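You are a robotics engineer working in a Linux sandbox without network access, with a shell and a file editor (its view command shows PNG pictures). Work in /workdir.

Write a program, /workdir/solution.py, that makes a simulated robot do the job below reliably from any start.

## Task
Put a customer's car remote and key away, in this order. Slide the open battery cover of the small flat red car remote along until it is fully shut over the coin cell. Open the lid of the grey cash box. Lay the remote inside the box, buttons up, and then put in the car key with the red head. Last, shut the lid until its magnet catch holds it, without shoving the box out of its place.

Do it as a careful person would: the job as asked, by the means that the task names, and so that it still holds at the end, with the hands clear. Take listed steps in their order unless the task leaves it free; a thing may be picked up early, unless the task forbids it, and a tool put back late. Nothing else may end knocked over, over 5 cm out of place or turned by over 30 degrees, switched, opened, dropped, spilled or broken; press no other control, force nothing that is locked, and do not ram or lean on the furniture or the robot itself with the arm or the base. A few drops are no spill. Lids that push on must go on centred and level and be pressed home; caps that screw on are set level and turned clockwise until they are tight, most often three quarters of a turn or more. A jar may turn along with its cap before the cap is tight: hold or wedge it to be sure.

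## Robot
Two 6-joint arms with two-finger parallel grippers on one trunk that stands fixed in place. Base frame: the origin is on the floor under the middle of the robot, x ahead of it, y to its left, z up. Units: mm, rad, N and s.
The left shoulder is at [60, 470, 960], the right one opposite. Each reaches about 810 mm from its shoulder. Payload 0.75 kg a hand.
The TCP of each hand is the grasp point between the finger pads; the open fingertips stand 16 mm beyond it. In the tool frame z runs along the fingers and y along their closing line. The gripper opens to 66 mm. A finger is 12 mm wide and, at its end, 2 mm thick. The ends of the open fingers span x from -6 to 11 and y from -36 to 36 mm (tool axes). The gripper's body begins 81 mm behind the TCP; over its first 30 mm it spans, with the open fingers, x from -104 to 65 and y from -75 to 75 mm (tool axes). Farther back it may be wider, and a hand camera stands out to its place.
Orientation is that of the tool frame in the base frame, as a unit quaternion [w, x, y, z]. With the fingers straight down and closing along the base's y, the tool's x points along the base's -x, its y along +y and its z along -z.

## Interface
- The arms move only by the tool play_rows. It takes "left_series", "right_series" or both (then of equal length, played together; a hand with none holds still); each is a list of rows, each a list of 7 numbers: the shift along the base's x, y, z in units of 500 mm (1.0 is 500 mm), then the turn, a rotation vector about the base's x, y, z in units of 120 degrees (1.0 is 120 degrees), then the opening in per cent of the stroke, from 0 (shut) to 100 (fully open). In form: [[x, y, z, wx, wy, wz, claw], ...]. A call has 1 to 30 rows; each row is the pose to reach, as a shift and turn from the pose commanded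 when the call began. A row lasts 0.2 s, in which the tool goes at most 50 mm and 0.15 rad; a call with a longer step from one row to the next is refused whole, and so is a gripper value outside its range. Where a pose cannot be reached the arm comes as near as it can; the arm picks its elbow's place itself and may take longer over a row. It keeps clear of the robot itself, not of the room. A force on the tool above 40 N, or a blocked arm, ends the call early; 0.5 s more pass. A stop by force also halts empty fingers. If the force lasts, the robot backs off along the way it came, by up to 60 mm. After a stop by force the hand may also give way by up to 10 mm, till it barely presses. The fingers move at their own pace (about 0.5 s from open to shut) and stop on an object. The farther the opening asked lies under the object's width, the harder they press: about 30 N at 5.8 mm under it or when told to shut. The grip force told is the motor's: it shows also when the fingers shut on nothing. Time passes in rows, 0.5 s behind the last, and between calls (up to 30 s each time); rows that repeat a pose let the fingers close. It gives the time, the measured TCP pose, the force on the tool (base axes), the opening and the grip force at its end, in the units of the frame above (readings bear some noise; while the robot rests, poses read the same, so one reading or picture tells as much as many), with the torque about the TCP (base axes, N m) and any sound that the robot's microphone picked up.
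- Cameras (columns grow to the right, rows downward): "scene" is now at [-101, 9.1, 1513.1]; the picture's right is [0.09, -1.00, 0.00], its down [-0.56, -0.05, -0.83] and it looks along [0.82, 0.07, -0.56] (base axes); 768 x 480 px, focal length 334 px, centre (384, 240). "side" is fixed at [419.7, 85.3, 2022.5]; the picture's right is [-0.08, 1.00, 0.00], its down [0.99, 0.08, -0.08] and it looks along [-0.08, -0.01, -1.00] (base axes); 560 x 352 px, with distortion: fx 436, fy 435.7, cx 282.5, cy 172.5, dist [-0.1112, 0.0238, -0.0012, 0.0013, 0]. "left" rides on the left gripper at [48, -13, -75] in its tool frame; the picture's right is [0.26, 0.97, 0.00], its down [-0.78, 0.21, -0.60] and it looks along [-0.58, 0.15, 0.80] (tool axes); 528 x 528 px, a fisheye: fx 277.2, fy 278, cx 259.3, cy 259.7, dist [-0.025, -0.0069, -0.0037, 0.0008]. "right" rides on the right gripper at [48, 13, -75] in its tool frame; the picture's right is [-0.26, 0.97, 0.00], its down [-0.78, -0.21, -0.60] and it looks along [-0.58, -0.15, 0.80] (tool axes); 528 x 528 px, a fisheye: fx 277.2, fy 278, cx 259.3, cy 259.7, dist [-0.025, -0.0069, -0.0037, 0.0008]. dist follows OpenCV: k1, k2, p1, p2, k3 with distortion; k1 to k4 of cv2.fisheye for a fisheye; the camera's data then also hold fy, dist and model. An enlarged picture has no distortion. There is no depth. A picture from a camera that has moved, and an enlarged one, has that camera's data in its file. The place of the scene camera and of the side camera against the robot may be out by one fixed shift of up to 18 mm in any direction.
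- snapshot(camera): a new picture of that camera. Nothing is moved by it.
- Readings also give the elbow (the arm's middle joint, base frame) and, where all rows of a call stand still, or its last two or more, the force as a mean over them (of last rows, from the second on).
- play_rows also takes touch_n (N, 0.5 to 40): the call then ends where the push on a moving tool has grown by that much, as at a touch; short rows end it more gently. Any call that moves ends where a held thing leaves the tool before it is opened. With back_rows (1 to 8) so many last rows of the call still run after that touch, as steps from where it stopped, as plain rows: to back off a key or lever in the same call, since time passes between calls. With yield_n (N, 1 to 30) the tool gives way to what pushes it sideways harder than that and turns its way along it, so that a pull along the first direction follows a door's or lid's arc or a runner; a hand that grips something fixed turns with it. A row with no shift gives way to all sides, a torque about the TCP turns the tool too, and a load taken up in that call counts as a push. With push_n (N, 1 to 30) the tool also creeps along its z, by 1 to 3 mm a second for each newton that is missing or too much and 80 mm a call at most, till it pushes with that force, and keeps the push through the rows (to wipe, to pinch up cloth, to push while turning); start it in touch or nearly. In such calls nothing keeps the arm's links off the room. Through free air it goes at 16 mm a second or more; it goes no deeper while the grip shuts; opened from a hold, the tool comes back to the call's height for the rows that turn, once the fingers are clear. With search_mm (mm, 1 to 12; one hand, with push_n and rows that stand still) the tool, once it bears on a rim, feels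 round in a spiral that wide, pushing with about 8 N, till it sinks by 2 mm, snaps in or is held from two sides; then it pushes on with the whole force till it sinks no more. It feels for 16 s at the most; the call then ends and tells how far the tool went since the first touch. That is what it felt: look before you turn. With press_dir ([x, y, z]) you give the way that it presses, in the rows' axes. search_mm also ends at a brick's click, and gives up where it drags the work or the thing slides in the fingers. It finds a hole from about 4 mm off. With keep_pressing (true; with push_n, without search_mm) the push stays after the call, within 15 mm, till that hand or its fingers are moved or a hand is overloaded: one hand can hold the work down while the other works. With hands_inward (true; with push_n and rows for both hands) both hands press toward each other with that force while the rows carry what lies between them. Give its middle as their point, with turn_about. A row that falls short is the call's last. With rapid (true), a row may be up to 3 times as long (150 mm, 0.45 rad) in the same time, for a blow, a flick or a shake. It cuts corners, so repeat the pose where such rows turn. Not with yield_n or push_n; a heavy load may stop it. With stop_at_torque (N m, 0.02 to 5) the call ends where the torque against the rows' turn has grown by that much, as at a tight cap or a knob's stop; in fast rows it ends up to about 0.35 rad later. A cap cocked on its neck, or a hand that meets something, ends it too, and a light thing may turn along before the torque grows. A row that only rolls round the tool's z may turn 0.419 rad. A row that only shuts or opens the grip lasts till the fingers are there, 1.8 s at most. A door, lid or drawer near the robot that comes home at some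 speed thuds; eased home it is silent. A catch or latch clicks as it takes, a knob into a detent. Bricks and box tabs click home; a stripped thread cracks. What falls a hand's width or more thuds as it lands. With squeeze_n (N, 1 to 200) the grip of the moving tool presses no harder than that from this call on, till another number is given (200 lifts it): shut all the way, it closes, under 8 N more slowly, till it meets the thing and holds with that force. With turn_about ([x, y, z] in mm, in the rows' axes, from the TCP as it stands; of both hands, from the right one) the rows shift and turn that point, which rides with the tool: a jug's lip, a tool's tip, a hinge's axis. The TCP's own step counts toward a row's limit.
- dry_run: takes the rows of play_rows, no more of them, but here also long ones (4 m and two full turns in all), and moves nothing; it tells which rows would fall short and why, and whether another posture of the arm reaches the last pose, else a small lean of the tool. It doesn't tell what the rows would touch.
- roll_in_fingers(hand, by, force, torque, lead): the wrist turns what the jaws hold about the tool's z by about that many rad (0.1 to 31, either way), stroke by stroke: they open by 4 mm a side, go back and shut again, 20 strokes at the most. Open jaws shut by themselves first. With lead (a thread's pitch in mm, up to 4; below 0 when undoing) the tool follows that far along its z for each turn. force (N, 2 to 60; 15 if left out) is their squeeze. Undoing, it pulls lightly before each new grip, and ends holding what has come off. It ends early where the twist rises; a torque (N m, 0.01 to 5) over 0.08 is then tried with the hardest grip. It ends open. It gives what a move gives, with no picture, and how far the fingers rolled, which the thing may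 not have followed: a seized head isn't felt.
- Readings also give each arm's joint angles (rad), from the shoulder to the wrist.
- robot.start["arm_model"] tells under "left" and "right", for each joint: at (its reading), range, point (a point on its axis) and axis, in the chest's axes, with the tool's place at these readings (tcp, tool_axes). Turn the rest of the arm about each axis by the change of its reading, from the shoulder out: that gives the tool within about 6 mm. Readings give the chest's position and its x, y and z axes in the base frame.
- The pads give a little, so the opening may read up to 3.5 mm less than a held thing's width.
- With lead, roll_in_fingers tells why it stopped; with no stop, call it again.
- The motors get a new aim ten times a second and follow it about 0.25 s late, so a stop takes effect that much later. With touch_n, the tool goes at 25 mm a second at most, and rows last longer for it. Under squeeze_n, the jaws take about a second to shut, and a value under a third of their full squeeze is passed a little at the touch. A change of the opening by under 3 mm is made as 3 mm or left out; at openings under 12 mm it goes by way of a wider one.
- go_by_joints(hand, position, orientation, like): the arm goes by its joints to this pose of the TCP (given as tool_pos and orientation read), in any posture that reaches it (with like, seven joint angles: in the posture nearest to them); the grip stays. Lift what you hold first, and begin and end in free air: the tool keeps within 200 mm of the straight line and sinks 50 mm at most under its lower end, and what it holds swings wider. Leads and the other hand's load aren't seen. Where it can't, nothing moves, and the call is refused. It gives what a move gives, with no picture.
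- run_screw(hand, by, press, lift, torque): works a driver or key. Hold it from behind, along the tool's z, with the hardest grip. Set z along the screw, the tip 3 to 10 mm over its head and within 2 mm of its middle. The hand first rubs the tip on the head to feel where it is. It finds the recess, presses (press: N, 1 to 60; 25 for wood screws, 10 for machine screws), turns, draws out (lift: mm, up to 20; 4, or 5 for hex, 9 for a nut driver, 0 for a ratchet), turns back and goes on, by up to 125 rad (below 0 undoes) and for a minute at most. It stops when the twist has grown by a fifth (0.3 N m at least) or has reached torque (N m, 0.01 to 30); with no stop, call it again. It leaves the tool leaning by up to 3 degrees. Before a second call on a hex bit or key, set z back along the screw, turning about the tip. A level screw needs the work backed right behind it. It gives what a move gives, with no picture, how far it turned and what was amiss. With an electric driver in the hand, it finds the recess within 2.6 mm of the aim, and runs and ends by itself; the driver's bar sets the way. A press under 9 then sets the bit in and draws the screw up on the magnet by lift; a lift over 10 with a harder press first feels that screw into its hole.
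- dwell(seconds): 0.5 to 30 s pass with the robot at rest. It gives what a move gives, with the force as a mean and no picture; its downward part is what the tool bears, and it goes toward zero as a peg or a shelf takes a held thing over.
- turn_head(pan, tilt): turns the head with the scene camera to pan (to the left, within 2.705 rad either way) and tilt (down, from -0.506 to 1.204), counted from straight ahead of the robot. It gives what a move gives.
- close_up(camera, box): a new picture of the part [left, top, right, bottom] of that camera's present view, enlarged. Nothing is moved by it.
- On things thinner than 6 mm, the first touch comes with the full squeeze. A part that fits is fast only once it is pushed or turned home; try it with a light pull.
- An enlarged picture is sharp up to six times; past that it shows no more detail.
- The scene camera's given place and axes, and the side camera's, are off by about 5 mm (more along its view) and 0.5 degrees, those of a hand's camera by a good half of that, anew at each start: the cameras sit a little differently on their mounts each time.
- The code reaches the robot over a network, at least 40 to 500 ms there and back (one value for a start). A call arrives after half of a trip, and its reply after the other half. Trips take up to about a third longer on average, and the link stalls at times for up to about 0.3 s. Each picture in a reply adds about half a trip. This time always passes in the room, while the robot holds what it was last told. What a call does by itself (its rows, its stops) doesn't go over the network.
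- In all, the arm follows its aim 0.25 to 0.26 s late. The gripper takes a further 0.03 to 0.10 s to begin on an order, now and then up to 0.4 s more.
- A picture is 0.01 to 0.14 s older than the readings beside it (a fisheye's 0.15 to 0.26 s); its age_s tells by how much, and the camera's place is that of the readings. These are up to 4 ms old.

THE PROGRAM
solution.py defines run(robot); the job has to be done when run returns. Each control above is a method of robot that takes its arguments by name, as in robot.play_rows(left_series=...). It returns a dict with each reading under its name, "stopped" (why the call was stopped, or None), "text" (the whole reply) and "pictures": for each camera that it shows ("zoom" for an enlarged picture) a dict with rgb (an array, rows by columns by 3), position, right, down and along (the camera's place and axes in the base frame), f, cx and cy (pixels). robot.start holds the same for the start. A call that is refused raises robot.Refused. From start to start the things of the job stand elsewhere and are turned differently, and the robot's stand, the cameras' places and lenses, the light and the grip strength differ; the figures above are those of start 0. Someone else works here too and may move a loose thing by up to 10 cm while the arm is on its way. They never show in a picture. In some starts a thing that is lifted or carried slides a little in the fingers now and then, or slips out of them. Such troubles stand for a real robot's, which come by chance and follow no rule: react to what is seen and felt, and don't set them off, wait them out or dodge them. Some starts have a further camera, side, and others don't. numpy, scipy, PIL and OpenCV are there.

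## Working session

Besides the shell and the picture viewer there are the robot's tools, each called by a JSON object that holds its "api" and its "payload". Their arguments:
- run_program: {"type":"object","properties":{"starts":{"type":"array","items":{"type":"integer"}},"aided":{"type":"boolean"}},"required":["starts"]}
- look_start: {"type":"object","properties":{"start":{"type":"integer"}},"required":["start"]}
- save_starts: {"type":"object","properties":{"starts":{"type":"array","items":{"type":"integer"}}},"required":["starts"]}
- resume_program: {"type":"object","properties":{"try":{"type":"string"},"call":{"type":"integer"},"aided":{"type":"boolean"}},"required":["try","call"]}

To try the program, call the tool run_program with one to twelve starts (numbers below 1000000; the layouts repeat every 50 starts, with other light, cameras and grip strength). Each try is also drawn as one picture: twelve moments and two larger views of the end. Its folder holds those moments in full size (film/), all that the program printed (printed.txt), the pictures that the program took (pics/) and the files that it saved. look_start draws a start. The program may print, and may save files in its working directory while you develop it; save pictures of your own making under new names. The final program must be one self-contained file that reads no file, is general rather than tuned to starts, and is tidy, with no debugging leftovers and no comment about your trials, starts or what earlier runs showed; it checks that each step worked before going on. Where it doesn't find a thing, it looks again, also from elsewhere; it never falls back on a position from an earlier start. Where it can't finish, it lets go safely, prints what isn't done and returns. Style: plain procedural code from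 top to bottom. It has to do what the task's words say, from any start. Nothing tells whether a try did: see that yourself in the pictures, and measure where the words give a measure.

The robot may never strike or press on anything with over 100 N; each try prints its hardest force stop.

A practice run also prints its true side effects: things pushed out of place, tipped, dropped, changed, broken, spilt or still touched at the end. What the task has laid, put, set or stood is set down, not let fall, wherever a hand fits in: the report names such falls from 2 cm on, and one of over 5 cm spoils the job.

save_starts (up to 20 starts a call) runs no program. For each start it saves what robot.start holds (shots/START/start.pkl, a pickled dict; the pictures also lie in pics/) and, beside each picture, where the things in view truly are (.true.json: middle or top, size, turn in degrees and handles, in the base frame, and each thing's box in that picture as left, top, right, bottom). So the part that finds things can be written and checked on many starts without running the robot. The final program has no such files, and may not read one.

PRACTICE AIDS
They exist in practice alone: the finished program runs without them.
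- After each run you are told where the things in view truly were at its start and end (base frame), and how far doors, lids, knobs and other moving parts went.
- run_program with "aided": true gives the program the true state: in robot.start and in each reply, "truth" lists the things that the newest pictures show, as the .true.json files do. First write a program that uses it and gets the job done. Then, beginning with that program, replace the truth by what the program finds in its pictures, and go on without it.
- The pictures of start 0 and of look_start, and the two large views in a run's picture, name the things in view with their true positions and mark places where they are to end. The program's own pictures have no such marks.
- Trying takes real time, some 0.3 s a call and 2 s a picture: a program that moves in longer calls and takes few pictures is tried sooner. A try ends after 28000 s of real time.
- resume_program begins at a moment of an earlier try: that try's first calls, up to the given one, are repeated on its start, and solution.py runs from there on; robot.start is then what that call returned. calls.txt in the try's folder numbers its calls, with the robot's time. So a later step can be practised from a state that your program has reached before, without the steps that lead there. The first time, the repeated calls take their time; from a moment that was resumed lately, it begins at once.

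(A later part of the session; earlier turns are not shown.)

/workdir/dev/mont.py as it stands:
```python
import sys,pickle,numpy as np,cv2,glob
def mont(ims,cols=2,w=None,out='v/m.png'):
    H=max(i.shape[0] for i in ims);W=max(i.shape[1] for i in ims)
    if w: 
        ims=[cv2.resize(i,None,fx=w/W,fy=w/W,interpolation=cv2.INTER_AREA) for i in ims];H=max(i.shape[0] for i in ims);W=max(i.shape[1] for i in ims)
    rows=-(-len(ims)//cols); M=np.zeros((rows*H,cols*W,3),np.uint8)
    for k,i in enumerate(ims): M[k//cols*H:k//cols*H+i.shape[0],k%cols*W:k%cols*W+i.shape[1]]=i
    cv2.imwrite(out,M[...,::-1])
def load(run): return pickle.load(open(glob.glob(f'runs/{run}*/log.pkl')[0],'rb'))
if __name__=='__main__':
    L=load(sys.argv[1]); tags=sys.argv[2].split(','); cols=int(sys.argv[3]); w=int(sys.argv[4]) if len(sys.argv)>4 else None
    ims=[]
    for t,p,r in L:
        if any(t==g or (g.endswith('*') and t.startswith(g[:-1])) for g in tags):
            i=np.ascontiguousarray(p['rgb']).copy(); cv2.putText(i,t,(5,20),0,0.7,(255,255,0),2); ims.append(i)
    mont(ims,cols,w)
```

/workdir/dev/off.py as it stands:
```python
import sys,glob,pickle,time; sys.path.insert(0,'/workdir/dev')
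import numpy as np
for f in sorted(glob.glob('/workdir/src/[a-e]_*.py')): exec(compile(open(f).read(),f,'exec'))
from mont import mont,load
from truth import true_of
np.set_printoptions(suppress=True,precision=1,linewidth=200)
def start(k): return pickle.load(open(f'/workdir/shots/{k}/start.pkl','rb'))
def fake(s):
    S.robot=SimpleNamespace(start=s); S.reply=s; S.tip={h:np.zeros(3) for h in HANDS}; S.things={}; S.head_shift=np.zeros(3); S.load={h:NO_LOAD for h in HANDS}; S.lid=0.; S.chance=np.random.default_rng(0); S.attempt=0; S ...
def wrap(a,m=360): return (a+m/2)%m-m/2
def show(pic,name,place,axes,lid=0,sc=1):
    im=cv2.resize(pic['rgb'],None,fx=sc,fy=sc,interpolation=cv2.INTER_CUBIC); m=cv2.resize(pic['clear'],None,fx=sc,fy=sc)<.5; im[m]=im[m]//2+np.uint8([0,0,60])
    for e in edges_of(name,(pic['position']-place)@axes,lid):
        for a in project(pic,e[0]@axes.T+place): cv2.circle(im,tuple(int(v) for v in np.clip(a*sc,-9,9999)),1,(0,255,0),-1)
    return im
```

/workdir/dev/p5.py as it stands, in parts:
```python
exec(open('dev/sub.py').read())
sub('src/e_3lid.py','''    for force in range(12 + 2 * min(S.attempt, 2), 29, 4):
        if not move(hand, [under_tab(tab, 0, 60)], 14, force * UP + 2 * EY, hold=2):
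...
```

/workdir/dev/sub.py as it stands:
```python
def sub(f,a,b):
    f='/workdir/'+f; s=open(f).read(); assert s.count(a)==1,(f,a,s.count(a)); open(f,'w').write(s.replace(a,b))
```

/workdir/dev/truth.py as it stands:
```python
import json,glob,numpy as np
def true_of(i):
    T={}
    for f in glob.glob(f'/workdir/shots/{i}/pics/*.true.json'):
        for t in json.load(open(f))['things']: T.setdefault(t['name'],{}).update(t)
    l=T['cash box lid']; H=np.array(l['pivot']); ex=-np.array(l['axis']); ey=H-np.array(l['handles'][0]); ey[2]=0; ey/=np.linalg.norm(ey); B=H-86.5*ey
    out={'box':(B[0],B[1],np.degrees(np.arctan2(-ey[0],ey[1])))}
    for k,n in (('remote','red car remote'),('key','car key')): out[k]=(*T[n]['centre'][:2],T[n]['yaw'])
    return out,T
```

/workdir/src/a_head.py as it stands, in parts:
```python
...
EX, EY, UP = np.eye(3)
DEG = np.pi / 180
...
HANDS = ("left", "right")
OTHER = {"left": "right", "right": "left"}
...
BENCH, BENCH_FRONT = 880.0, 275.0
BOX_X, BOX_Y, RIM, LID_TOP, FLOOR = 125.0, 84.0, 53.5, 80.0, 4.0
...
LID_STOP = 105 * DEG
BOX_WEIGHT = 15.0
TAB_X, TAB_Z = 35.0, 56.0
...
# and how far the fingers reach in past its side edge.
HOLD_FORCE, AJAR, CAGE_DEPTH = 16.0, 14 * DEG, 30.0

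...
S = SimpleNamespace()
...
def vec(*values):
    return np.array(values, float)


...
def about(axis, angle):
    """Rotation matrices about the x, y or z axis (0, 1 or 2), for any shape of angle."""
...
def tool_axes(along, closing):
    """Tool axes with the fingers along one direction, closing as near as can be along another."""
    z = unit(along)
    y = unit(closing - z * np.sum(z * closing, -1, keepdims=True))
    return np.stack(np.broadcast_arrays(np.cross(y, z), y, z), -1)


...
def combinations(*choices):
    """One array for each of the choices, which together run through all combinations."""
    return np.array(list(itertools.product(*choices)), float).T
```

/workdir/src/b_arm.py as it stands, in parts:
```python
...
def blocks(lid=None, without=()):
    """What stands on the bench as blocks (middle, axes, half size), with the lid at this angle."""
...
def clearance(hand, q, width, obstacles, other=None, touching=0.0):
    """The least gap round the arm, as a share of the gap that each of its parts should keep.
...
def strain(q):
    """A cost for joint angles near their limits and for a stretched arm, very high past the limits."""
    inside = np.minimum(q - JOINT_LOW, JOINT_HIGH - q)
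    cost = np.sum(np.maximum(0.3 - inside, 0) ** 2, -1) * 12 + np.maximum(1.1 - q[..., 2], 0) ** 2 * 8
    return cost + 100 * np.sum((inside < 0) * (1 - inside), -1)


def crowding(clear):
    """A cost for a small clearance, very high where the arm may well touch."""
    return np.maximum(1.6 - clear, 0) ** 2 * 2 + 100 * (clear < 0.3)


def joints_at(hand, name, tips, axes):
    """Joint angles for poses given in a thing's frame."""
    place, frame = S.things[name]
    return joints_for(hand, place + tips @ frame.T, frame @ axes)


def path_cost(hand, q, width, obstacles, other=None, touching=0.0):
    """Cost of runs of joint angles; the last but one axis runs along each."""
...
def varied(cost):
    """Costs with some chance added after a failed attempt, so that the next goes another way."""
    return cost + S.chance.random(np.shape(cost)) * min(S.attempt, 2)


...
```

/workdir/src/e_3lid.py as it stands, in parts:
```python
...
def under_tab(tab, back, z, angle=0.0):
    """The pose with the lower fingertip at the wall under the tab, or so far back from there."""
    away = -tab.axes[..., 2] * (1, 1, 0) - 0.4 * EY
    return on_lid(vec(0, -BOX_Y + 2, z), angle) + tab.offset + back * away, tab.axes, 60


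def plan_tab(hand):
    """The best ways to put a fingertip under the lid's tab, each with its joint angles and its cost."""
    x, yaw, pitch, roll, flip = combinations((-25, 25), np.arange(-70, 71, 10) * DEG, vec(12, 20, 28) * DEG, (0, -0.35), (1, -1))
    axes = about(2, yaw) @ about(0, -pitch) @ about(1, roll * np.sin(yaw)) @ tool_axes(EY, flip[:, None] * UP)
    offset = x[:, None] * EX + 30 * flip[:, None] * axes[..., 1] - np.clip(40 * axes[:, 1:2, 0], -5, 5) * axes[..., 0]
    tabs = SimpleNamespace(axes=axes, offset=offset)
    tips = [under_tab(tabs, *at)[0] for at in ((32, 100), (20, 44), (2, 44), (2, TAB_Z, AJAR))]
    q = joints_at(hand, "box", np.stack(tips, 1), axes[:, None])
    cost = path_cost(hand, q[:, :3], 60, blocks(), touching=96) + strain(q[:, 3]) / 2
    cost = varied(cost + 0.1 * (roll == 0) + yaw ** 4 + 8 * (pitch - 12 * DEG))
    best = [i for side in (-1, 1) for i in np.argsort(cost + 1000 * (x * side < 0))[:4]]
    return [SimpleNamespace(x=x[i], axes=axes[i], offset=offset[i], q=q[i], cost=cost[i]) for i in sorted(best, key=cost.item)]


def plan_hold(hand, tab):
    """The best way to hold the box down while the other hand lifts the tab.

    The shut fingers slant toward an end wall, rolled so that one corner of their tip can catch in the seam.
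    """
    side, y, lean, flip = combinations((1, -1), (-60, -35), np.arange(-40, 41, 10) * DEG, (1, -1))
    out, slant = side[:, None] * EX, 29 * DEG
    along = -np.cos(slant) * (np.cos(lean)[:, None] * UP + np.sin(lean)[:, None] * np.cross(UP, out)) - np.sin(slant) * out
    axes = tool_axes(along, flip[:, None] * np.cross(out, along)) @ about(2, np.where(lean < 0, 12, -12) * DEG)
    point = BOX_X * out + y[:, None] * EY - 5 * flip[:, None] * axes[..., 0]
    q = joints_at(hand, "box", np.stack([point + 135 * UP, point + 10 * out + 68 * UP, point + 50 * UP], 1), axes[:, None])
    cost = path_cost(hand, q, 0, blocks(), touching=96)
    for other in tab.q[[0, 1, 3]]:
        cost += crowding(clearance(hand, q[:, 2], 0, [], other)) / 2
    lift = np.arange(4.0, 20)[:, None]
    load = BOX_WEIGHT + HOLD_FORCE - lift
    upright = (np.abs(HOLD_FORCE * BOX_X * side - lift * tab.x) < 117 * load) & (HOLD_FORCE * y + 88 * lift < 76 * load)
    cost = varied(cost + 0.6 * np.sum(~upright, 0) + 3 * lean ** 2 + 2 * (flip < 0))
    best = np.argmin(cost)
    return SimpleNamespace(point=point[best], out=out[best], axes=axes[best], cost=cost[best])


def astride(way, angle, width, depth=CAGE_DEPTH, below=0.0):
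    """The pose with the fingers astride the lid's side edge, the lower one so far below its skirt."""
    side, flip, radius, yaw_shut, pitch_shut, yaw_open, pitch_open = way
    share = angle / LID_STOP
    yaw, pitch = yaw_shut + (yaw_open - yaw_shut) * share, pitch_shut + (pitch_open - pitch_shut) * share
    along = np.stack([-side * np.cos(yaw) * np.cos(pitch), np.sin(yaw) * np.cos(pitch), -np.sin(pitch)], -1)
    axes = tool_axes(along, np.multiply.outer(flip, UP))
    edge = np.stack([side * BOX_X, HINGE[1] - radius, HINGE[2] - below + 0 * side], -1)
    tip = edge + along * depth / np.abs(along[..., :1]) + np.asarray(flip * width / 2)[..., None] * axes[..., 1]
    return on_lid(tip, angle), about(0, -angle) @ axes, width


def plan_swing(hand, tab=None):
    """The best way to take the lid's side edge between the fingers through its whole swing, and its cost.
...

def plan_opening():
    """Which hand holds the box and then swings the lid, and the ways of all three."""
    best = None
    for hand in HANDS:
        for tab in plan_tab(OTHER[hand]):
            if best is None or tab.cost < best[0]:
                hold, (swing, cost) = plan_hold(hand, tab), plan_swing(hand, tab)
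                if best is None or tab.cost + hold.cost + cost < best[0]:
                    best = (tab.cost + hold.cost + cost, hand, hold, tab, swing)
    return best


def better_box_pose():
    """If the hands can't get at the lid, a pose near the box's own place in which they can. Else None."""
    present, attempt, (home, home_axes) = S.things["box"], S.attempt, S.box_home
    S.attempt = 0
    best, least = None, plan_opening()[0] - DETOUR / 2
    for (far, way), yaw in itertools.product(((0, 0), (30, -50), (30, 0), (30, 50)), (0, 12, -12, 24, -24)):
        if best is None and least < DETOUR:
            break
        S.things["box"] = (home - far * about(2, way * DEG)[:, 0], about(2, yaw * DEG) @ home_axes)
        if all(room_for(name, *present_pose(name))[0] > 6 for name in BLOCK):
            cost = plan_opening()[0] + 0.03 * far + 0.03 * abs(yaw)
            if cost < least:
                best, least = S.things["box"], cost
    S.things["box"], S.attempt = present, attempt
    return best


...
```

```bash
cd /workdir; for r in 023 024 025; do echo "== $r"; grep -v "^[ab] box" runs/${r}_*/printed.txt | tail -n +7 | head -24 | cut -c1-130; done; cat dev/e16.py | cut -c1-220; cat dev/x1.py dev/x2.py | cut -c1-200
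```

```text
== 023
y [-120.1  -48.3   67.1] [0. 0.] [-1.  4. -6.]
f0 [-121.3  -48.7   60.6] [2. 0.] [-3.  2.  6.]
f0 [-123.3  -49.    51.8] [4. 0.] [-1.  2.  6.]
f4 [-123.1  -49.6   49.3] [4. 0.] [-6. -9.  4.]
f8 [-125.   -51.8   46.7] [4. 0.] [3. 6. 2.]
f14 [-125.8  -52.2   41.2] [4. 0.] [ -4. -11.   1.]
-x [-120.   -47.5   70.5] [ 2. -0.] [-10. -13.  -2.]
f0 [-121.8  -49.5   59.5] [ 4. -0.] [-3.  2.  6.]
f0 [-122.3  -49.7   51.4] [ 7. -0.] [-3. -0.  7.]
f4 [-124.4  -51.6   48.7] [ 7. -0.] [3. 6. 1.]
f8 [-124.3  -51.8   45.1] [ 7. -0.] [ -7. -16.  -3.]
f14 [-127.8  -56.4   34.3] [ 7. -0.] [2. 6. 4.]
+x [-122.   -47.1   70.2] [ 6. -0.] [-7. -8.  1.]
f0 [-123.8  -49.3   58.9] [ 9. -0.] [-2.  2.  6.]
f0 [-124.8  -48.7   54.4] [11. -0.] [-4. -2.  9.]
f4 [-124.9  -49.1   54.4] [11. -0.] [ 3.  9. 17.]
f8 [-124.9  -49.2   54.4] [11. -0.] [ 1.  5. 19.]
f14 [-125.   -49.    54.4] [11. -0.] [-5. -5. 23.]
f20 [-125.1  -49.5   54.4] [11. -0.] [-1. -0. 33.]
== 024
z50 [  1.6 -81.4  40. ] [0. 0. 0.] [ 1.  0. -7.] -0.0 [-120.1  -45.3   61.2] []
z55 [  2.3 -80.4  42.8] [0. 0. 0.] [-3. -0. -8.] -0.0 [-120.   -45.2   61.2] []
z60 [  1.9 -81.8  47.4] [0. 0. 0.] [ -3.   1. -10.] -0.0 [-119.8  -44.9   61.2] []
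z65 [  2.1 -81.2  50.4] [0. 0. 0.] [ -4.   0. -10.] -0.0 [-119.8  -44.9   61.2] []
z70 [  1.7 -81.2  53.9] [0. 0. 0.] [ -5.   3. -11.] 0.0 [-119.8  -44.9   61.2] []
z75 [  2.2 -80.9  54.2] [0. 0. 0.] [-14.   4. -12.] 0.1 [-119.8  -44.8   61.2] []
z80 [  2.4 -80.9  55.5] [0. 0. 0.] [ -3.   2. -14.] 0.1 [-119.7  -44.8   61.2] []
z85 [  2.9 -80.7  55.5] [0. 0. 0.] [ -2.   1. -16.] 0.1 [-119.7  -44.8   61.2] []
z90 [  3.2 -80.4  56.3] [-0.  1.  0.] [-18.   5. -17.] 0.2 [-119.7  -44.7   61.2] []
z95 [  3.5 -80.3  56.2] [-0.  1.  0.] [ -5.   1. -19.] 0.4 [-119.5  -44.6   61.2] []
z100 [  3.6 -80.6  56.4] [-0.  1.  0.] [-17.   5. -19.] 0.2 [-119.6  -44.5   61.1] []
z105 [  2.  -79.2  75.3] [-0.  1.  0.] [ -9.   5. -12.] 9.1 [-119.3  -44.3   61.2] []
a15 [  0.4 -74.7  92.7] [-1.  2.  0.] [ 9. -7. -5.] 12.6 [-119.5  -43.8   61.1] []
a25 [ -2.1 -66.3 104.7] [-4.  7.  0.] [  6.  -7. -10.] 16.9 [-120.1  -42.5   61.1] []
a35 [ -0.1 -52.4 117.2] [-9. 17.  3.] [ 24. -15. -15.] 19.5 [-123.6  -44.    45.8] []
down [  1.  -67.5 100.5] [-7. 16.  0.] [-19.   9.  -3.] -0.0 [-121.   -48.5   38.6] []
== 025
def run(robot):
    B,Q=begin(robot); h='left'; out=[]; y=-50
    for name,tilt in (('y',62),('-x',68),('+x',78)):
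        t=np.radians(tilt); z=A(np.cos(t),0,-np.sin(t))
        if name=='y':
            Rb=frame(z,ez)
            if abs(ik(h,B,Q@Rb)[5])>1.6: Rb=frame(z,-ez)
            lead=11.6*Rb[:,1]*np.sign(Rb[2,1]); c=30
        else:
            Rb=frame(z,A(0,1,0))
            if (Rb[0,0]>0)!=(name=='+x'): Rb=frame(z,A(0,-1,0))
            lead=5*Rb[:,0]*np.sign(Rb[0,0]); c=20
        print(name,ik(h,B+Q@A(-140,y,120),Q@Rb))
        snap('scene'); B,ex,ey,H=box_truth(); Q=np.column_stack([ex,ey,ez]); S['E']={}
        jump(h,B+Q@A(-160,y,130),Q@Rb); B,Q=see_box(h,B,Q,'a'); R=S['E'][h]@Q@Rb
        move(h,[(B+Q@(A(-135,y,72)-lead),R,c)],speed=15); B,Q=see_box(h,B,Q,'b',(10,6,4,2,1.5,1.5)); R=S['E'][h]@Q@Rb
        snap('scene'); c0=A(*truth()['cash box lid']['centre'])
        def log(tag):
            snap('scene'); d=A(*truth()['cash box lid']['centre'])-c0
            out.append((tag,np.round((tip(h)-B-d)@Q+lead,1),np.round(d@Q)[:2],np.round(S['r'][h+'_contact_force']@Q))); return d
        move(h,[(B+Q@(A(-120,y,66)-lead),R,c)],speed=3,press=2*Q[:,0]); d=log(name)
        x=((tip(h)-B)@Q+lead)[0]
        for zz,f in ((58,0),(50,0),(50,4),(50,8),(50,14),(50,20)):
            move(h,[(B+Q@(A(x,y,zz)-lead),R,c)],speed=2,press=2.5*Q[:,0]-f*ez,hold=2); d=log(f'f{f}')
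            if out[-1][1][2]<44: break
        snap(h,'p')
        move(h,[(tip(h)+20*ez-10*Q[:,0],R,c),(tip(h)+80*ez-30*Q[:,0],R,c)],speed=15,free=False)
    print(' '*500)
    for o in out: print(*o)
    dump()
_bc = break_catch
def break_catch(hand, tab):
    global stay
    _s = stay
    def stay(h, *a, **k):
        r = _s(h, *a, **k); watch(h, 'lift'); return r
    try: r = _bc(hand, tab)
    finally: stay = _s
    watch(hand, 'end'); raise Stuck('experiment over')
def break_catch(hand, tab):
    def height(): return (in_frame(hand)[0] - tab.offset)[2]
    arrive(hand, "box", *under_tab(tab, 32, 100))
    move(hand, [under_tab(tab, 22, 46)], 12)
    sight(hand, "box")
    watch(hand, 'before')
    base = tab.offset.copy()
    for dx, low, step, force in ((0, 40, 25, 12), (50, 40, 25, 12), (50, 36, 40, 12), (50, 40, 12, 12)):
        tab.offset = base + dx * EX * -np.sign(tab.x)
        move(hand, [under_tab(tab, 12, low), under_tab(tab, 0, low)], 4, 2 * EY)
        q = joints_at(hand, 'box', *under_tab(tab, 0, TAB_Z)[:2]) * 0
        place, frame = S.frame[hand]; tip, axes, _ = under_tab(tab, 0, TAB_Z + 4)
        q1 = joints_for(hand, place + frame @ tip, S.tilt[hand] @ frame @ axes); q0 = read_joints(hand)
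        q1 = q1 + give(hand, q1, frame @ (force * UP))
        n = int(norm(pose_at(hand, q1)[0] - read_tip(hand)) / step) + 1
        follow(hand, q0 + (q1 - q0) * np.arange(1, n + 1)[:, None] / n, [60] * n, frame @ (2 * EY), 2)
        note('brisk', dx, low, step, n, hand_txt(hand)); watch(hand, 'brisk')
        move(hand, [under_tab(tab, 0, 42)], 6, NO_FORCE); move(hand, [under_tab(tab, 14, 42)], 6, NO_FORCE); note(peek('x'))
    raise Stuck('experiment over')
```

```bash
cd /workdir; cat dev/t11.py; python3 - <<'E'
exec(open('dev/sub.py').read())
s=open('src/e_3lid.py').read()
a=s.index('def plan_hold'); b=s.index('def astride')
s=s[:a]+'''def plan_hold(hand, tab):
    """The best way to hold the box down while the other hand lifts the tab.

    The shut fingers slant toward a wall, rolled so that one corner of their tip can catch in the seam.
    """
    spots = vec((BOX_X, -40, 0), (50, -BOX_Y, 0), (70, -BOX_Y, 0), (90, -BOX_Y, 0))
    spot, side, lean, flip = combinations(range(len(spots)), (1, -1), np.arange(-40, 41, 10) * DEG, (1, -1))
    spot = spots[spot.astype(int)] * np.column_stack([side, side ** 2, side])
    out = np.trunc(spot / (BOX_X, BOX_Y, 1))
    along = -np.cos(SLANT) * (np.cos(lean)[:, None] * UP + np.sin(lean)[:, None] * np.cross(UP, out)) - np.sin(SLANT) * out
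    axes = tool_axes(along, flip[:, None] * np.cross(out, along)) @ about(2, np.where(lean < 0, 12, -12) * DEG)
    point = spot - 5 * flip[:, None] * axes[..., 0]
    q = joints_at(hand, "box", np.stack([point + 135 * UP, point + 10 * out + 68 * UP, point + 50 * UP], 1), axes[:, None])
    cost = path_cost(hand, q, 0, blocks(), touching=96)
    for other in tab.q[[0, 1, 3]]:
        cost += crowding(clearance(hand, q[:, 2], 0, [], other)) / 2
    lift = np.arange(4.0, 23)[:, None, None]
    bearing = (HOLD_FORCE * spot - lift * vec(tab.x, -88, 0)) / (BOX_WEIGHT + HOLD_FORCE - lift)
    tipping = np.any(np.abs(bearing) > (BOX_X - 8, BOX_Y - 8, 1), -1)
    cost = varied(cost + 0.6 * tipping.sum(0) + 3 * lean ** 2 + 2 * (flip < 0))
    best = np.argmin(cost)
    return SimpleNamespace(point=point[best], out=out[best], axes=axes[best], cost=cost[best], lift=22 - tipping[:, best].sum())


'''+s[b:]
open('src/e_3lid.py','w').write(s)
sub('src/a_head.py','BOX_WEIGHT = 15.0','BOX_WEIGHT = 12.0')
sub('src/a_head.py','HOLD_FORCE, AJAR, CAGE_DEPTH = 16.0, 14 * DEG, 30.0','HOLD_FORCE, SLANT, AJAR, CAGE_DEPTH = 18.0, 29 * DEG, 14 * DEG, 30.0')
E
cat > dev/t25.py <<'E'
exec(open('/workdir/dev/off.py').read())
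for k in (map(int,sys.argv[1].split(',')) if len(sys.argv)>1 else range(50)):
    s=start(k); fake(s); S.tip={h:vec(0,0,17) for h in HANDS}; tr,_=true_of(k)
    S.things={n:(vec(*v[:2],BENCH),about(2,v[2]*DEG)) for n,v in tr.items()}; S.box_home=S.things['box']; t=time.time()
    c,h,hold,tab,way=plan_opening()
    print(k,np.round(tr['box']).astype(int),f"c{c:.1f} {h[0]} hold{np.round(hold.point[:2]).astype(int)} z{np.round(hold.axes[:,2]*10).astype(int)} c{hold.cost:.1f} L{hold.lift} tab{tab.x:.0f} z{np.round(tab.axes[:,2]*10).astype(int)} c{tab.cost:.1f} {time.time()-t:.0f}s")
E
OMP_NUM_THREADS=1 python3 dev/t25.py
```

```text
exec(open('/workdir/dev/off.py').read())
def layout(i):
    s=start(i); fake(s)
    t,T=true_of(i); S.tip={h:vec(3,0,17) for h in HANDS}; S.attempt=0; S.chance=np.random.default_rng(0); S.lid=0.; S.things={}
    S.box_place=None; S.view=prepared(s['pictures']['scene'],'scene')
    for n in t:
        c=vec(*t[n][:2],BENCH); A=about(2,t[n][2]*DEG); S.things[n]=(c-(n=='key')*20.5*A[:,0],A)
    return t
def lidtxt():
    c,h,hold,tab,way=plan_opening(); z=tab.axes[:,2]; hz=hold.axes[:,2]
    return c,f" | hold {h[0]} {hold.point[0]:4.0f} {hold.point[1]:3.0f} l{np.degrees(np.arcsin(hz@np.cross(UP,hold.out))):3.0f} {hold.cost:3.0f} tab {tab.x:3.0f} y{np.degrees(np.arctan2(-z[0],z[1])):3.0f} p{-np.degrees(np.arcsin(z[2])):2.0f} {tab.cost:3.0f} sw {way[0]:2.0f} {c-hold.cost-tab.cost:3.0f}"
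def settle(n,onward):
    o=''
    for _ in range(4):
        d=plan_detour(n,onward)
        if not d: break
        a,p=d; o+=f" {a.__name__}{p.hand[0].upper()}({p.place[0]:.0f},{p.place[1]:.0f}{',lid' if p.place[2]>900 else ''})"; S.things[n]=(p.place,p.turn)
    return o
def one(i):
    t=layout(i); t0=time.time(); S.box_home=S.things['box']
    f=lambda *poses: way_costs("remote", pinches(), *poses, 0.0).min((0, 2))
    o=f"{i:2d}"+settle('remote',f)+f" cov {f(*present_pose('remote'))[0]:.0f} |"
    for _ in range(2):
        for n in ('remote','key'): x=settle(n,stowing_cost(n)); o+=(' '+n[0]+x)*bool(x)
        pl=better_box_pose()
        if pl is None: break
        o+=f" box{(pl[0]-S.box_home[0])[:2].round()}{yaw_of(S.box_home[1].T@pl[1])/DEG:.0f}"; S.things['box']=pl
    c,x=lidtxt()
    if c>6: o+=x
    S.lid=LID_STOP
    for n in ('remote','key'):
        o+=' |'+settle(n,stowing_cost(n)); places,turns,cost=poses_in_box(n)
        d=cheapest(grips(n), cost + way_costs(n, grips(n), *present_pose(n), LID_STOP), places, turns); o+=f" {d.hand[0]} {d.cost:.0f}"
        S.things[n]=(d.place,d.turn)
    return o+f" {time.time()-t0:.0f}s"
if __name__=='__main__':
    from multiprocessing import Pool
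    for o in Pool(2).map(one,[int(a) for a in sys.argv[1:]] or range(50)): print(o)
0 [503 108   5] c5.9 l hold[-129  -41] z[ 5  0 -9] c5.5 L13 tab-25 z[ 2 10 -2] c0.4 1s
1 [438 -17 -10] c6.0 l hold[-129  -39] z[ 5 -2 -9] c5.6 L13 tab-25 z[-2 10 -2] c0.4 1s
2 [ 421   -7 -143] c3.4 r hold[ 89 -88] z[-6  5 -7] c2.8 L20 tab25 z[ 3  9 -2] c0.4 1s
3 [444  85 -61] c6.0 l hold[-129  -39] z[ 5 -2 -9] c5.5 L13 tab-25 z[ 0 10 -2] c0.3 1s
4 [413  16 -20] c5.7 l hold[-129  -41] z[ 5  0 -9] c5.4 L13 tab-25 z[ 0 10 -2] c0.3 1s
5 [422  30 139] c19.7 r hold[-129  -41] z[ 5 -6 -7] c12.7 L13 tab-25 z[-5  8 -2] c0.7 1s
6 [520  80 -90] c3.7 l hold[-70 -88] z[ 4  5 -8] c1.6 L22 tab-25 z[-6  7 -2] c0.7 1s
7 [ 443   34 -101] c3.2 l hold[-90 -88] z[ 3  5 -8] c1.7 L20 tab-25 z[-6  7 -2] c0.7 1s
8 [523  52  -4] c6.7 l hold[-129  -39] z[ 5 -2 -9] c5.5 L13 tab-25 z[ 0  9 -3] c1.1 1s
9 [520  30 -90] c4.3 l hold[-70 -88] z[ 4  5 -8] c1.9 L22 tab-25 z[-5  8 -2] c0.5 1s
10 [434 -71  73] c11.5 l hold[129 -40] z[-5 -4 -8] c6.4 L13 tab25 z[ 8  5 -3] c4.9 1s
11 [468   7   5] c7.4 l hold[-129  -40] z[ 5 -3 -8] c6.0 L13 tab-25 z[ 0  9 -3] c1.1 1s
12 [520  80 -90] c3.7 l hold[-70 -88] z[ 4  5 -8] c1.6 L22 tab-25 z[-6  7 -2] c0.7 1s
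13 [437  75 156] c273.3 r hold[129 -39] z[-5  0 -9] c146.8 L13 tab25 z[ 0 10 -2] c0.3 0s
14 [460  93  -6] c5.7 l hold[-129  -41] z[ 5  0 -9] c5.4 L13 tab-25 z[ 0 10 -2] c0.3 1s
15 [ 496   30 -171] c6.2 r hold[129 -40] z[-5 -3 -8] c5.9 L13 tab25 z[ 0 10 -2] c0.3 1s
16 [456 100 -19] c5.3 l hold[-49 -88] z[ 6  5 -7] c4.7 L18 tab25 z[-3  9 -2] c0.4 1s
17 [461  89 -22] c5.3 l hold[-49 -88] z[ 6  5 -7] c4.7 L18 tab25 z[-5  8 -2] c0.5 1s
18 [488 125 101] c16.7 r hold[-129  -41] z[ 5 -6 -7] c10.8 L8 tab25 z[-9  3 -2] c5.5 0s
19 [453  33  92] c209.8 r hold[-129  -40] z[ 5 -3 -8] c8.8 L8 tab25 z[-8  3 -5] c201.0 0s
20 [412  34 -45] c6.2 l hold[-129  -41] z[ 5  0 -9] c5.4 L13 tab-25 z[ 0 10 -2] c0.3 1s
21 [520  80 -90] c3.7 l hold[-70 -88] z[ 4  5 -8] c1.6 L22 tab-25 z[-6  7 -2] c0.7 1s
22 [ 420  159 -131] c7.8 r hold[129 -41] z[-5  2 -9] c7.2 L13 tab25 z[-3  9 -2] c0.4 1s
23 [470  91  83] c328.4 l hold[129 -39] z[-5 -2 -9] c8.5 L8 tab-25 z[ 6  7 -5] c319.8 0s
24 [ 520 -120  -90] c3.8 r hold[ 90 -88] z[-3  5 -8] c1.7 L20 tab25 z[ 6  7 -2] c1.0 1s
25 [ 408   67 -171] c6.5 r hold[129 -40] z[-5 -3 -8] c6.0 L13 tab25 z[ 0 10 -2] c0.3 1s
26 [ 428   27 -105] c3.8 l hold[-90 -88] z[ 3  5 -8] c1.7 L20 tab-25 z[-6  7 -2] c0.7 1s
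27 [483  63  77] c328.6 l hold[129 -40] z[-5 -3 -8] c8.9 L8 tab-25 z[ 7  6 -5] c319.4 0s
28 [415  80  -8] c5.9 l hold[-129  -41] z[ 5  0 -9] c5.4 L13 tab-25 z[-5  8 -2] c0.5 1s
29 [487  36  95] c330.8 l hold[129 -39] z[-5 -2 -9] c8.5 L8 tab-25 z[ 8  4 -5] c322.3 0s
30 [ 505   28 -168] c6.2 r hold[129 -40] z[-5 -3 -8] c5.8 L13 tab25 z[ 0 10 -2] c0.3 1s
31 [476  97  88] c328.6 l hold[129 -39] z[-5 -2 -9] c8.5 L8 tab-25 z[ 7  6 -5] c320.1 0s
32 [ 436   27 -133] c5.3 r hold[ 49 -88] z[-6  5 -7] c4.5 L18 tab-25 z[ 3  9 -2] c0.4 1s
33 [471  70 -99] c3.5 l hold[-90 -88] z[ 3  5 -8] c1.7 L20 tab-25 z[-6  7 -2] c0.7 1s
34 [456 -13   3] c7.0 l hold[-129  -40] z[ 5 -3 -8] c6.1 L13 tab-25 z[-5  8 -2] c0.6 1s
35 [520 -20 -90] c5.3 r hold[ 90 -88] z[-4  5 -8] c2.8 L20 tab25 z[ 3  9 -2] c0.4 1s
36 [ 403   46 -162] c5.8 r hold[129 -39] z[-5 -2 -9] c5.5 L13 tab25 z[ 0 10 -2] c0.3 1s
37 [483 -17 -95] c3.2 r hold[ 90 -88] z[-4  5 -8] c2.6 L20 tab25 z[ 3  9 -2] c0.4 1s
38 [ 445  -31 -167] c5.7 r hold[129 -39] z[-5  0 -9] c5.4 L13 tab25 z[ 0 10 -2] c0.3 1s
39 [443  27 172] c7.1 r hold[129 -40] z[-5 -4 -8] c6.5 L13 tab25 z[ 0 10 -2] c0.3 1s
40 [520  80 -90] c3.7 l hold[-70 -88] z[ 4  5 -8] c1.6 L22 tab-25 z[-6  7 -2] c0.7 1s
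41 [465 -18 173] c6.7 r hold[129 -40] z[-5 -3 -8] c5.9 L13 tab25 z[ 0 10 -2] c0.5 1s
42 [ 492   52 -117] c5.9 r hold[129 -39] z[-5  0 -9] c5.4 L13 tab25 z[ 0 10 -2] c0.3 1s
43 [430  -8 -48] c6.1 l hold[-129  -41] z[ 5  0 -9] c5.4 L13 tab-25 z[ 0 10 -2] c0.3 1s
44 [463 -37 -11] c6.2 l hold[-129  -40] z[ 5 -3 -8] c5.8 L13 tab-25 z[ 3  9 -2] c0.4 1s
45 [520  80 -90] c3.7 l hold[-70 -88] z[ 4  5 -8] c1.6 L22 tab-25 z[-6  7 -2] c0.7 1s
46 [ 455  -86 -169] c5.8 r hold[129 -39] z[-5  0 -9] c5.4 L13 tab25 z[ 0 10 -2] c0.3 1s
47 [515  21 -93] c3.3 r hold[ 70 -88] z[-4  5 -8] c1.6 L22 tab25 z[ 5  8 -2] c0.5 1s
48 [ 482   37 -108] c5.9 r hold[129 -39] z[-5  0 -9] c5.4 L13 tab25 z[ 0 10 -2] c0.3 1s
49 [494 168  88] c327.5 l hold[129 -39] z[-5 -2 -9] c5.5 L13 tab25 z[ 8  4 -5] c322.0 1s
```

```bash
cd /workdir; cat > dev/t26.py <<'E'
exec(open('/workdir/dev/off.py').read())
def tabs_all(hand):
    x, yaw, pitch, roll, flip = combinations((-25, 25), np.arange(-70, 71, 10) * DEG, vec(12, 20, 28) * DEG, (0, -0.35), (1, -1))
    axes = about(2, yaw) @ about(0, -pitch) @ about(1, roll * np.sin(yaw)) @ tool_axes(EY, flip[:, None] * UP)
    offset = x[:, None] * EX + 30 * flip[:, None] * axes[..., 1] - np.clip(40 * axes[:, 1:2, 0], -5, 5) * axes[..., 0]
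    tabs = SimpleNamespace(axes=axes, offset=offset)
    tips = [under_tab(tabs, *at)[0] for at in ((32, 100), (20, 44), (2, 44), (2, TAB_Z, AJAR))]
    q = joints_at(hand, "box", np.stack(tips, 1), axes[:, None])
    cost = path_cost(hand, q[:, :3], 60, blocks(), touching=96) + strain(q[:, 3]) / 2
    cost = cost + 0.1 * (roll == 0) + yaw ** 4 + 8 * (pitch - 12 * DEG)
    best=[np.argmin(cost+1000*((x!=a)|(yaw!=b))) for a in (-25,25) for b in np.unique(yaw)]
    return [SimpleNamespace(x=x[i], axes=axes[i], offset=offset[i], q=q[i], cost=cost[i],yaw=yaw[i]) for i in best if cost[i]<12]
def front(hand,tab,slant):
    x, lean, flip = combinations((-90,-70,-50,50,70,90), np.arange(-50, 51, 10) * DEG, (1, -1))
    spot=np.column_stack([x,-BOX_Y+0*x,0*x]); out=np.tile(-EY,(len(x),1))
    along = -np.cos(slant) * (np.cos(lean)[:, None] * UP + np.sin(lean)[:, None] * np.cross(UP, out)) - np.sin(slant) * out
    axes = tool_axes(along, flip[:, None] * np.cross(out, along)) @ about(2, np.where(lean < 0, 12, -12) * DEG)
    point = spot - 5 * flip[:, None] * axes[..., 0]
    q = joints_at(hand, "box", np.stack([point + 135 * UP, point + 10 * out + 68 * UP, point + 50 * UP], 1), axes[:, None])
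    c1 = path_cost(hand, q, 0, blocks(), touching=96); c2=0
    for other in tab.q[[0, 1, 3]]: c2 =c2+ crowding(clearance(hand, q[:, 2], 0, [], other)) / 2
    lift = np.arange(4.0, 23)[:, None, None]
    bearing = (HOLD_FORCE * spot - lift * vec(tab.x, -88, 0)) / (BOX_WEIGHT + HOLD_FORCE - lift)
    tip = np.any(np.abs(bearing) > (BOX_X - 8, BOX_Y - 8, 1), -1).sum(0)
    c=c1+c2+.6*tip+3*lean**2+2*(flip<0)+tab.cost; i=np.argmin(c)
    return c[i],f"{hand[0]} x{x[i]:.0f} l{lean[i]/DEG:.0f} f{flip[i]:.0f} p{c1[i]:.0f} c{c2[i]:.0f} L{22-tip[i]} t{tab.x:.0f} y{tab.yaw/DEG:.0f} c{tab.cost:.0f}"
for k in map(int,sys.argv[1].split(',')):
    s=start(k); fake(s); S.tip={h:vec(0,0,17) for h in HANDS}; tr,_=true_of(k)
    S.things={n:(vec(*v[:2],BENCH),about(2,v[2]*DEG)) for n,v in tr.items() if n=='box'}; o=f"{k} {np.round(tr['box']).astype(int)}"
    T=[(h,t) for h in HANDS for t in tabs_all(OTHER[h])]
    for sl in (29,20):
        c,txt=min([front(h,t,sl*DEG) for h,t in T] or [(999,'')]); o+=f" | {c:.1f} {txt}"
    print(o)
E
OMP_NUM_THREADS=1 python3 dev/t26.py 0,1,3,4,8,11,15,20,22,25,28,34,36,39,42,43,46,48,10,5
```

```text
0 [503 108   5] | 143.9 l x-70 l-30 f1 p142 c1 L22 t-25 y0 c0 | 144.7 l x-90 l-20 f1 p142 c1 L20 t-25 y0 c0
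1 [438 -17 -10] | 142.7 l x-50 l-20 f1 p142 c0 L22 t-25 y0 c0 | 142.1 l x-70 l-20 f1 p141 c0 L22 t-25 y0 c0
3 [444  85 -61] | 2.1 l x-70 l-30 f1 p0 c0 L22 t-25 y40 c1 | 2.0 l x-70 l-30 f1 p0 c0 L22 t-25 y40 c1
4 [413  16 -20] | 6.6 r x50 l0 f1 p0 c0 L18 t-25 y-70 c4 | 3.9 l x-70 l-50 f1 p1 c0 L22 t-25 y20 c0
8 [523  52  -4] | 142.5 l x-50 l-20 f1 p142 c0 L22 t-25 y0 c0 | 142.0 l x-70 l-20 f1 p141 c0 L22 t-25 y0 c0
11 [468   7   5] | 144.3 l x-50 l-30 f1 p143 c0 L22 t-25 y0 c0 | 142.3 l x-50 l-20 f1 p142 c0 L22 t-25 y0 c0
15 [ 496   30 -171] | 142.5 r x70 l20 f1 p142 c0 L22 t25 y0 c0 | 141.9 r x50 l10 f1 p142 c0 L22 t25 y0 c0
20 [412  34 -45] | 1.6 l x-70 l-30 f1 p0 c0 L22 t-25 y40 c1 | 1.5 l x-70 l-30 f1 p0 c0 L22 t-25 y40 c1
22 [ 420  159 -131] | 11.1 l x-50 l-10 f1 p0 c0 L18 t25 y70 c9 | 6.9 r x90 l50 f1 p3 c0 L20 t25 y-30 c0
25 [ 408   67 -171] | 143.1 r x70 l30 f1 p142 c0 L22 t25 y0 c0 | 142.2 r x50 l20 f1 p141 c0 L22 t25 y0 c0
28 [415  80  -8] | 6.3 l x-70 l-50 f1 p4 c0 L22 t-25 y30 c0 | 3.6 l x-70 l-50 f1 p1 c0 L22 t-25 y20 c0
34 [456 -13   3] | 144.5 l x-50 l-30 f1 p143 c0 L22 t-25 y0 c0 | 142.3 l x-50 l-20 f1 p142 c0 L22 t-25 y0 c0
36 [ 403   46 -162] | 142.5 r x50 l20 f1 p142 c0 L22 t25 y0 c0 | 142.1 r x70 l10 f1 p142 c0 L22 t25 y0 c0
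39 [443  27 172] | 267.2 r x-90 l20 f1 p265 c0 L20 t-25 y0 c0 | 142.8 r x70 l20 f1 p142 c0 L22 t25 y0 c0
42 [ 492   52 -117] | 1.9 r x70 l30 f1 p0 c0 L22 t25 y-40 c1 | 1.7 r x70 l30 f1 p0 c0 L22 t25 y-40 c1
43 [430  -8 -48] | 1.9 l x-70 l-30 f1 p0 c0 L22 t-25 y40 c1 | 1.5 l x-70 l-30 f1 p0 c0 L22 t-25 y40 c1
46 [ 455  -86 -169] | 5.1 r x70 l50 f1 p2 c0 L22 t25 y-30 c0 | 3.3 r x70 l50 f1 p1 c0 L22 t25 y-20 c0
48 [ 482   37 -108] | 2.3 r x70 l30 f1 p0 c0 L22 t25 y-50 c1 | 2.1 r x70 l40 f1 p0 c0 L22 t25 y-20 c0
10 [434 -71  73] | 147.9 l x70 l30 f1 p142 c0 L22 t25 y-60 c5 | 146.6 l x50 l20 f1 p142 c0 L18 t-25 y-60 c2
5 [422  30 139] | 382.6 r x70 l-10 f1 p382 c0 L22 t25 y20 c0 | 256.1 r x70 l0 f1 p256 c0 L22 t25 y20 c0
```

```bash
cd /workdir; grep -h "ramp" runs/04[345]*/log.txt | cut -c1-75; python3 - <<'E'
exec(open('dev/sub.py').read())
s=open('src/e_3lid.py').read()
a=s.index('def plan_tab'); b=s.index('def astride')
s=s[:a]+'''def tab_ways(hand):
    """The best ways to put a fingertip under either end of the lid's tab, one from each direction."""
    x, yaw, pitch, roll, flip = combinations((-25, 25), np.arange(-70, 71, 10) * DEG, vec(12, 20, 28) * DEG, (0, -0.35), (1, -1))
    axes = about(2, yaw) @ about(0, -pitch) @ about(1, roll * np.sin(yaw)) @ tool_axes(EY, flip[:, None] * UP)
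    offset = x[:, None] * EX + 30 * flip[:, None] * axes[..., 1] - np.clip(40 * axes[:, 1:2, 0], -5, 5) * axes[..., 0]
    tabs = SimpleNamespace(axes=axes, offset=offset)
    tips = [under_tab(tabs, *at)[0] for at in ((32, 100), (20, 44), (2, 44), (2, TAB_Z, AJAR))]
    q = joints_at(hand, "box", np.stack(tips, 1), axes[:, None])
    cost = path_cost(hand, q[:, :3], 60, blocks(), touching=96) + strain(q[:, 3]) / 2
    cost = varied(cost + 0.1 * (roll == 0) + yaw ** 4 + 8 * (pitch - 12 * DEG))
    best = 12 * np.arange(len(cost) // 12) + cost.reshape(-1, 12).argmin(1)
    return [SimpleNamespace(x=x[i], axes=axes[i], offset=offset[i], q=q[i], cost=cost[i]) for i in best if cost[i] < cost.min() + 8]


def hold_ways(hand):
    """Ways to hold the box down at an end wall or at its front.

    The shut fingers slant toward the wall, rolled so that one corner of their tip can catch in the seam.
    """
    spots = vec((BOX_X, -40, 0), (50, -BOX_Y, 0), (70, -BOX_Y, 0), (90, -BOX_Y, 0))
    spot, side, lean, flip = combinations(range(len(spots)), (1, -1), np.arange(-50, 51, 10) * DEG, (1, -1))
    spot = spots[spot.astype(int)] * np.column_stack([side, side ** 2, side])
    out = np.trunc(spot / (BOX_X, BOX_Y, 1))
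    along = -np.cos(SLANT) * (np.cos(lean)[:, None] * UP + np.sin(lean)[:, None] * np.cross(UP, out)) - np.sin(SLANT) * out
    axes = tool_axes(along, flip[:, None] * np.cross(out, along)) @ about(2, np.where(lean < 0, 12, -12) * DEG)
    point = spot - 5 * flip[:, None] * axes[..., 0]
    q = joints_at(hand, "box", np.stack([point + 135 * UP, point + 10 * out + 68 * UP, point + 50 * UP], 1), axes[:, None])
    cost = varied(path_cost(hand, q, 0, blocks(), touching=96) + 4 * lean ** 2 + 2 * (flip < 0))
    return [SimpleNamespace(spot=spot[i], point=point[i], out=out[i], axes=axes[i], q=q[i, 2], cost=cost[i])
            for i in np.flatnonzero(cost < cost.min() + 20)]


def greatest_lift(hold, tab):
    """How hard the tab can be lifted, up to 22 N, before the box tips in spite of the hold."""
    lift = np.arange(1.0, 23)[:, None]
    bearing = (HOLD_FORCE * hold.spot - lift * vec(tab.x, -88, 0)) / (BOX_WEIGHT + HOLD_FORCE - lift)
    return np.all(np.abs(bearing) < (BOX_X - 8, BOX_Y - 8, 1), 1).sum()


'''+s[b:]
a=s.index('def plan_opening'); b=s.index('def better_box_pose')
s=s[:a]+'''def plan_opening():
    """The cost, the hand that holds the box and then swings the lid, and the ways to hold, lift and swing."""
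    plans = []
    for hand in HANDS:
        holds, pairs = hold_ways(hand), []
        q = np.array([hold.q for hold in holds])
        for tab in tab_ways(OTHER[hand]):
            cost = [hold.cost + (0.3 + 0.5 * S.attempt) * (22 - greatest_lift(hold, tab)) for hold in holds]
            cost += sum(crowding(clearance(hand, q, 0, [], other)) for other in tab.q[[0, 1, 3]]) / 2
            pairs.append((tab.cost + cost.min(), holds[np.argmin(cost)], tab))
        for cost, hold, tab in sorted(pairs, key=lambda pair: pair[0])[:3]:
            swing, more = plan_swing(hand, tab)
            plans.append((cost + more, hand, hold, tab, swing))
    return min(plans, key=lambda plan: plan[0])


'''+s[b:]
open('src/e_3lid.py','w').write(s)
sub('dev/t25.py','L{hold.lift}','L{greatest_lift(hold,tab)}')
sub('dev/t25.py','{time.time()-t:.0f}s','{time.time()-t:.1f}s')
E
OMP_NUM_THREADS=1 python3 dev/t25.py 0,2,3,4,9,12,16,22,24,28,35,46
```

```text
0 [503 108   5] c3.2 l hold[-129  -41] z[ 5  0 -9] c0.1 L13 tab-25 z[ 2 10 -2] c0.4 0.3s
2 [ 421   -7 -143] c3.2 r hold[ 69 -88] z[-6  5 -7] c2.4 L22 tab25 z[ 6  7 -2] c0.7 0.4s
3 [444  85 -61] c2.4 l hold[-90 -88] z[ 3  5 -8] c0.5 L20 tab-25 z[-6  7 -2] c1.2 0.5s
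4 [413  16 -20] c3.0 l hold[-129  -41] z[ 5  0 -9] c0.0 L13 tab-25 z[ 0 10 -2] c0.3 0.3s
9 [520  30 -90] c3.7 l hold[-90 -88] z[ 3  5 -8] c0.5 L20 tab-25 z[-6  7 -2] c0.7 0.4s
12 [520  80 -90] c3.3 l hold[-90 -88] z[ 3  5 -8] c0.6 L20 tab-25 z[-6  7 -2] c0.7 0.4s
16 [456 100 -19] c3.4 l hold[-69 -88] z[ 6  5 -7] c2.4 L22 tab-25 z[-6  7 -2] c0.9 0.4s
22 [ 420  159 -131] c5.2 r hold[129 -41] z[-5  2 -9] c1.8 L13 tab25 z[ 5  8 -2] c0.5 0.3s
24 [ 520 -120  -90] c3.4 r hold[ 90 -88] z[-3  5 -8] c0.6 L20 tab25 z[ 6  7 -2] c1.0 0.4s
28 [415  80  -8] c3.2 l hold[-129  -41] z[ 5  0 -9] c0.0 L13 tab-25 z[-5  8 -2] c0.5 0.4s
35 [520 -20 -90] c3.8 r hold[ 90 -88] z[-3  5 -8] c0.5 L20 tab25 z[ 6  7 -2] c0.7 0.4s
46 [ 455  -86 -169] c3.1 r hold[129 -39] z[-5  0 -9] c0.0 L13 tab25 z[ 0 10 -2] c0.3 0.4s
```

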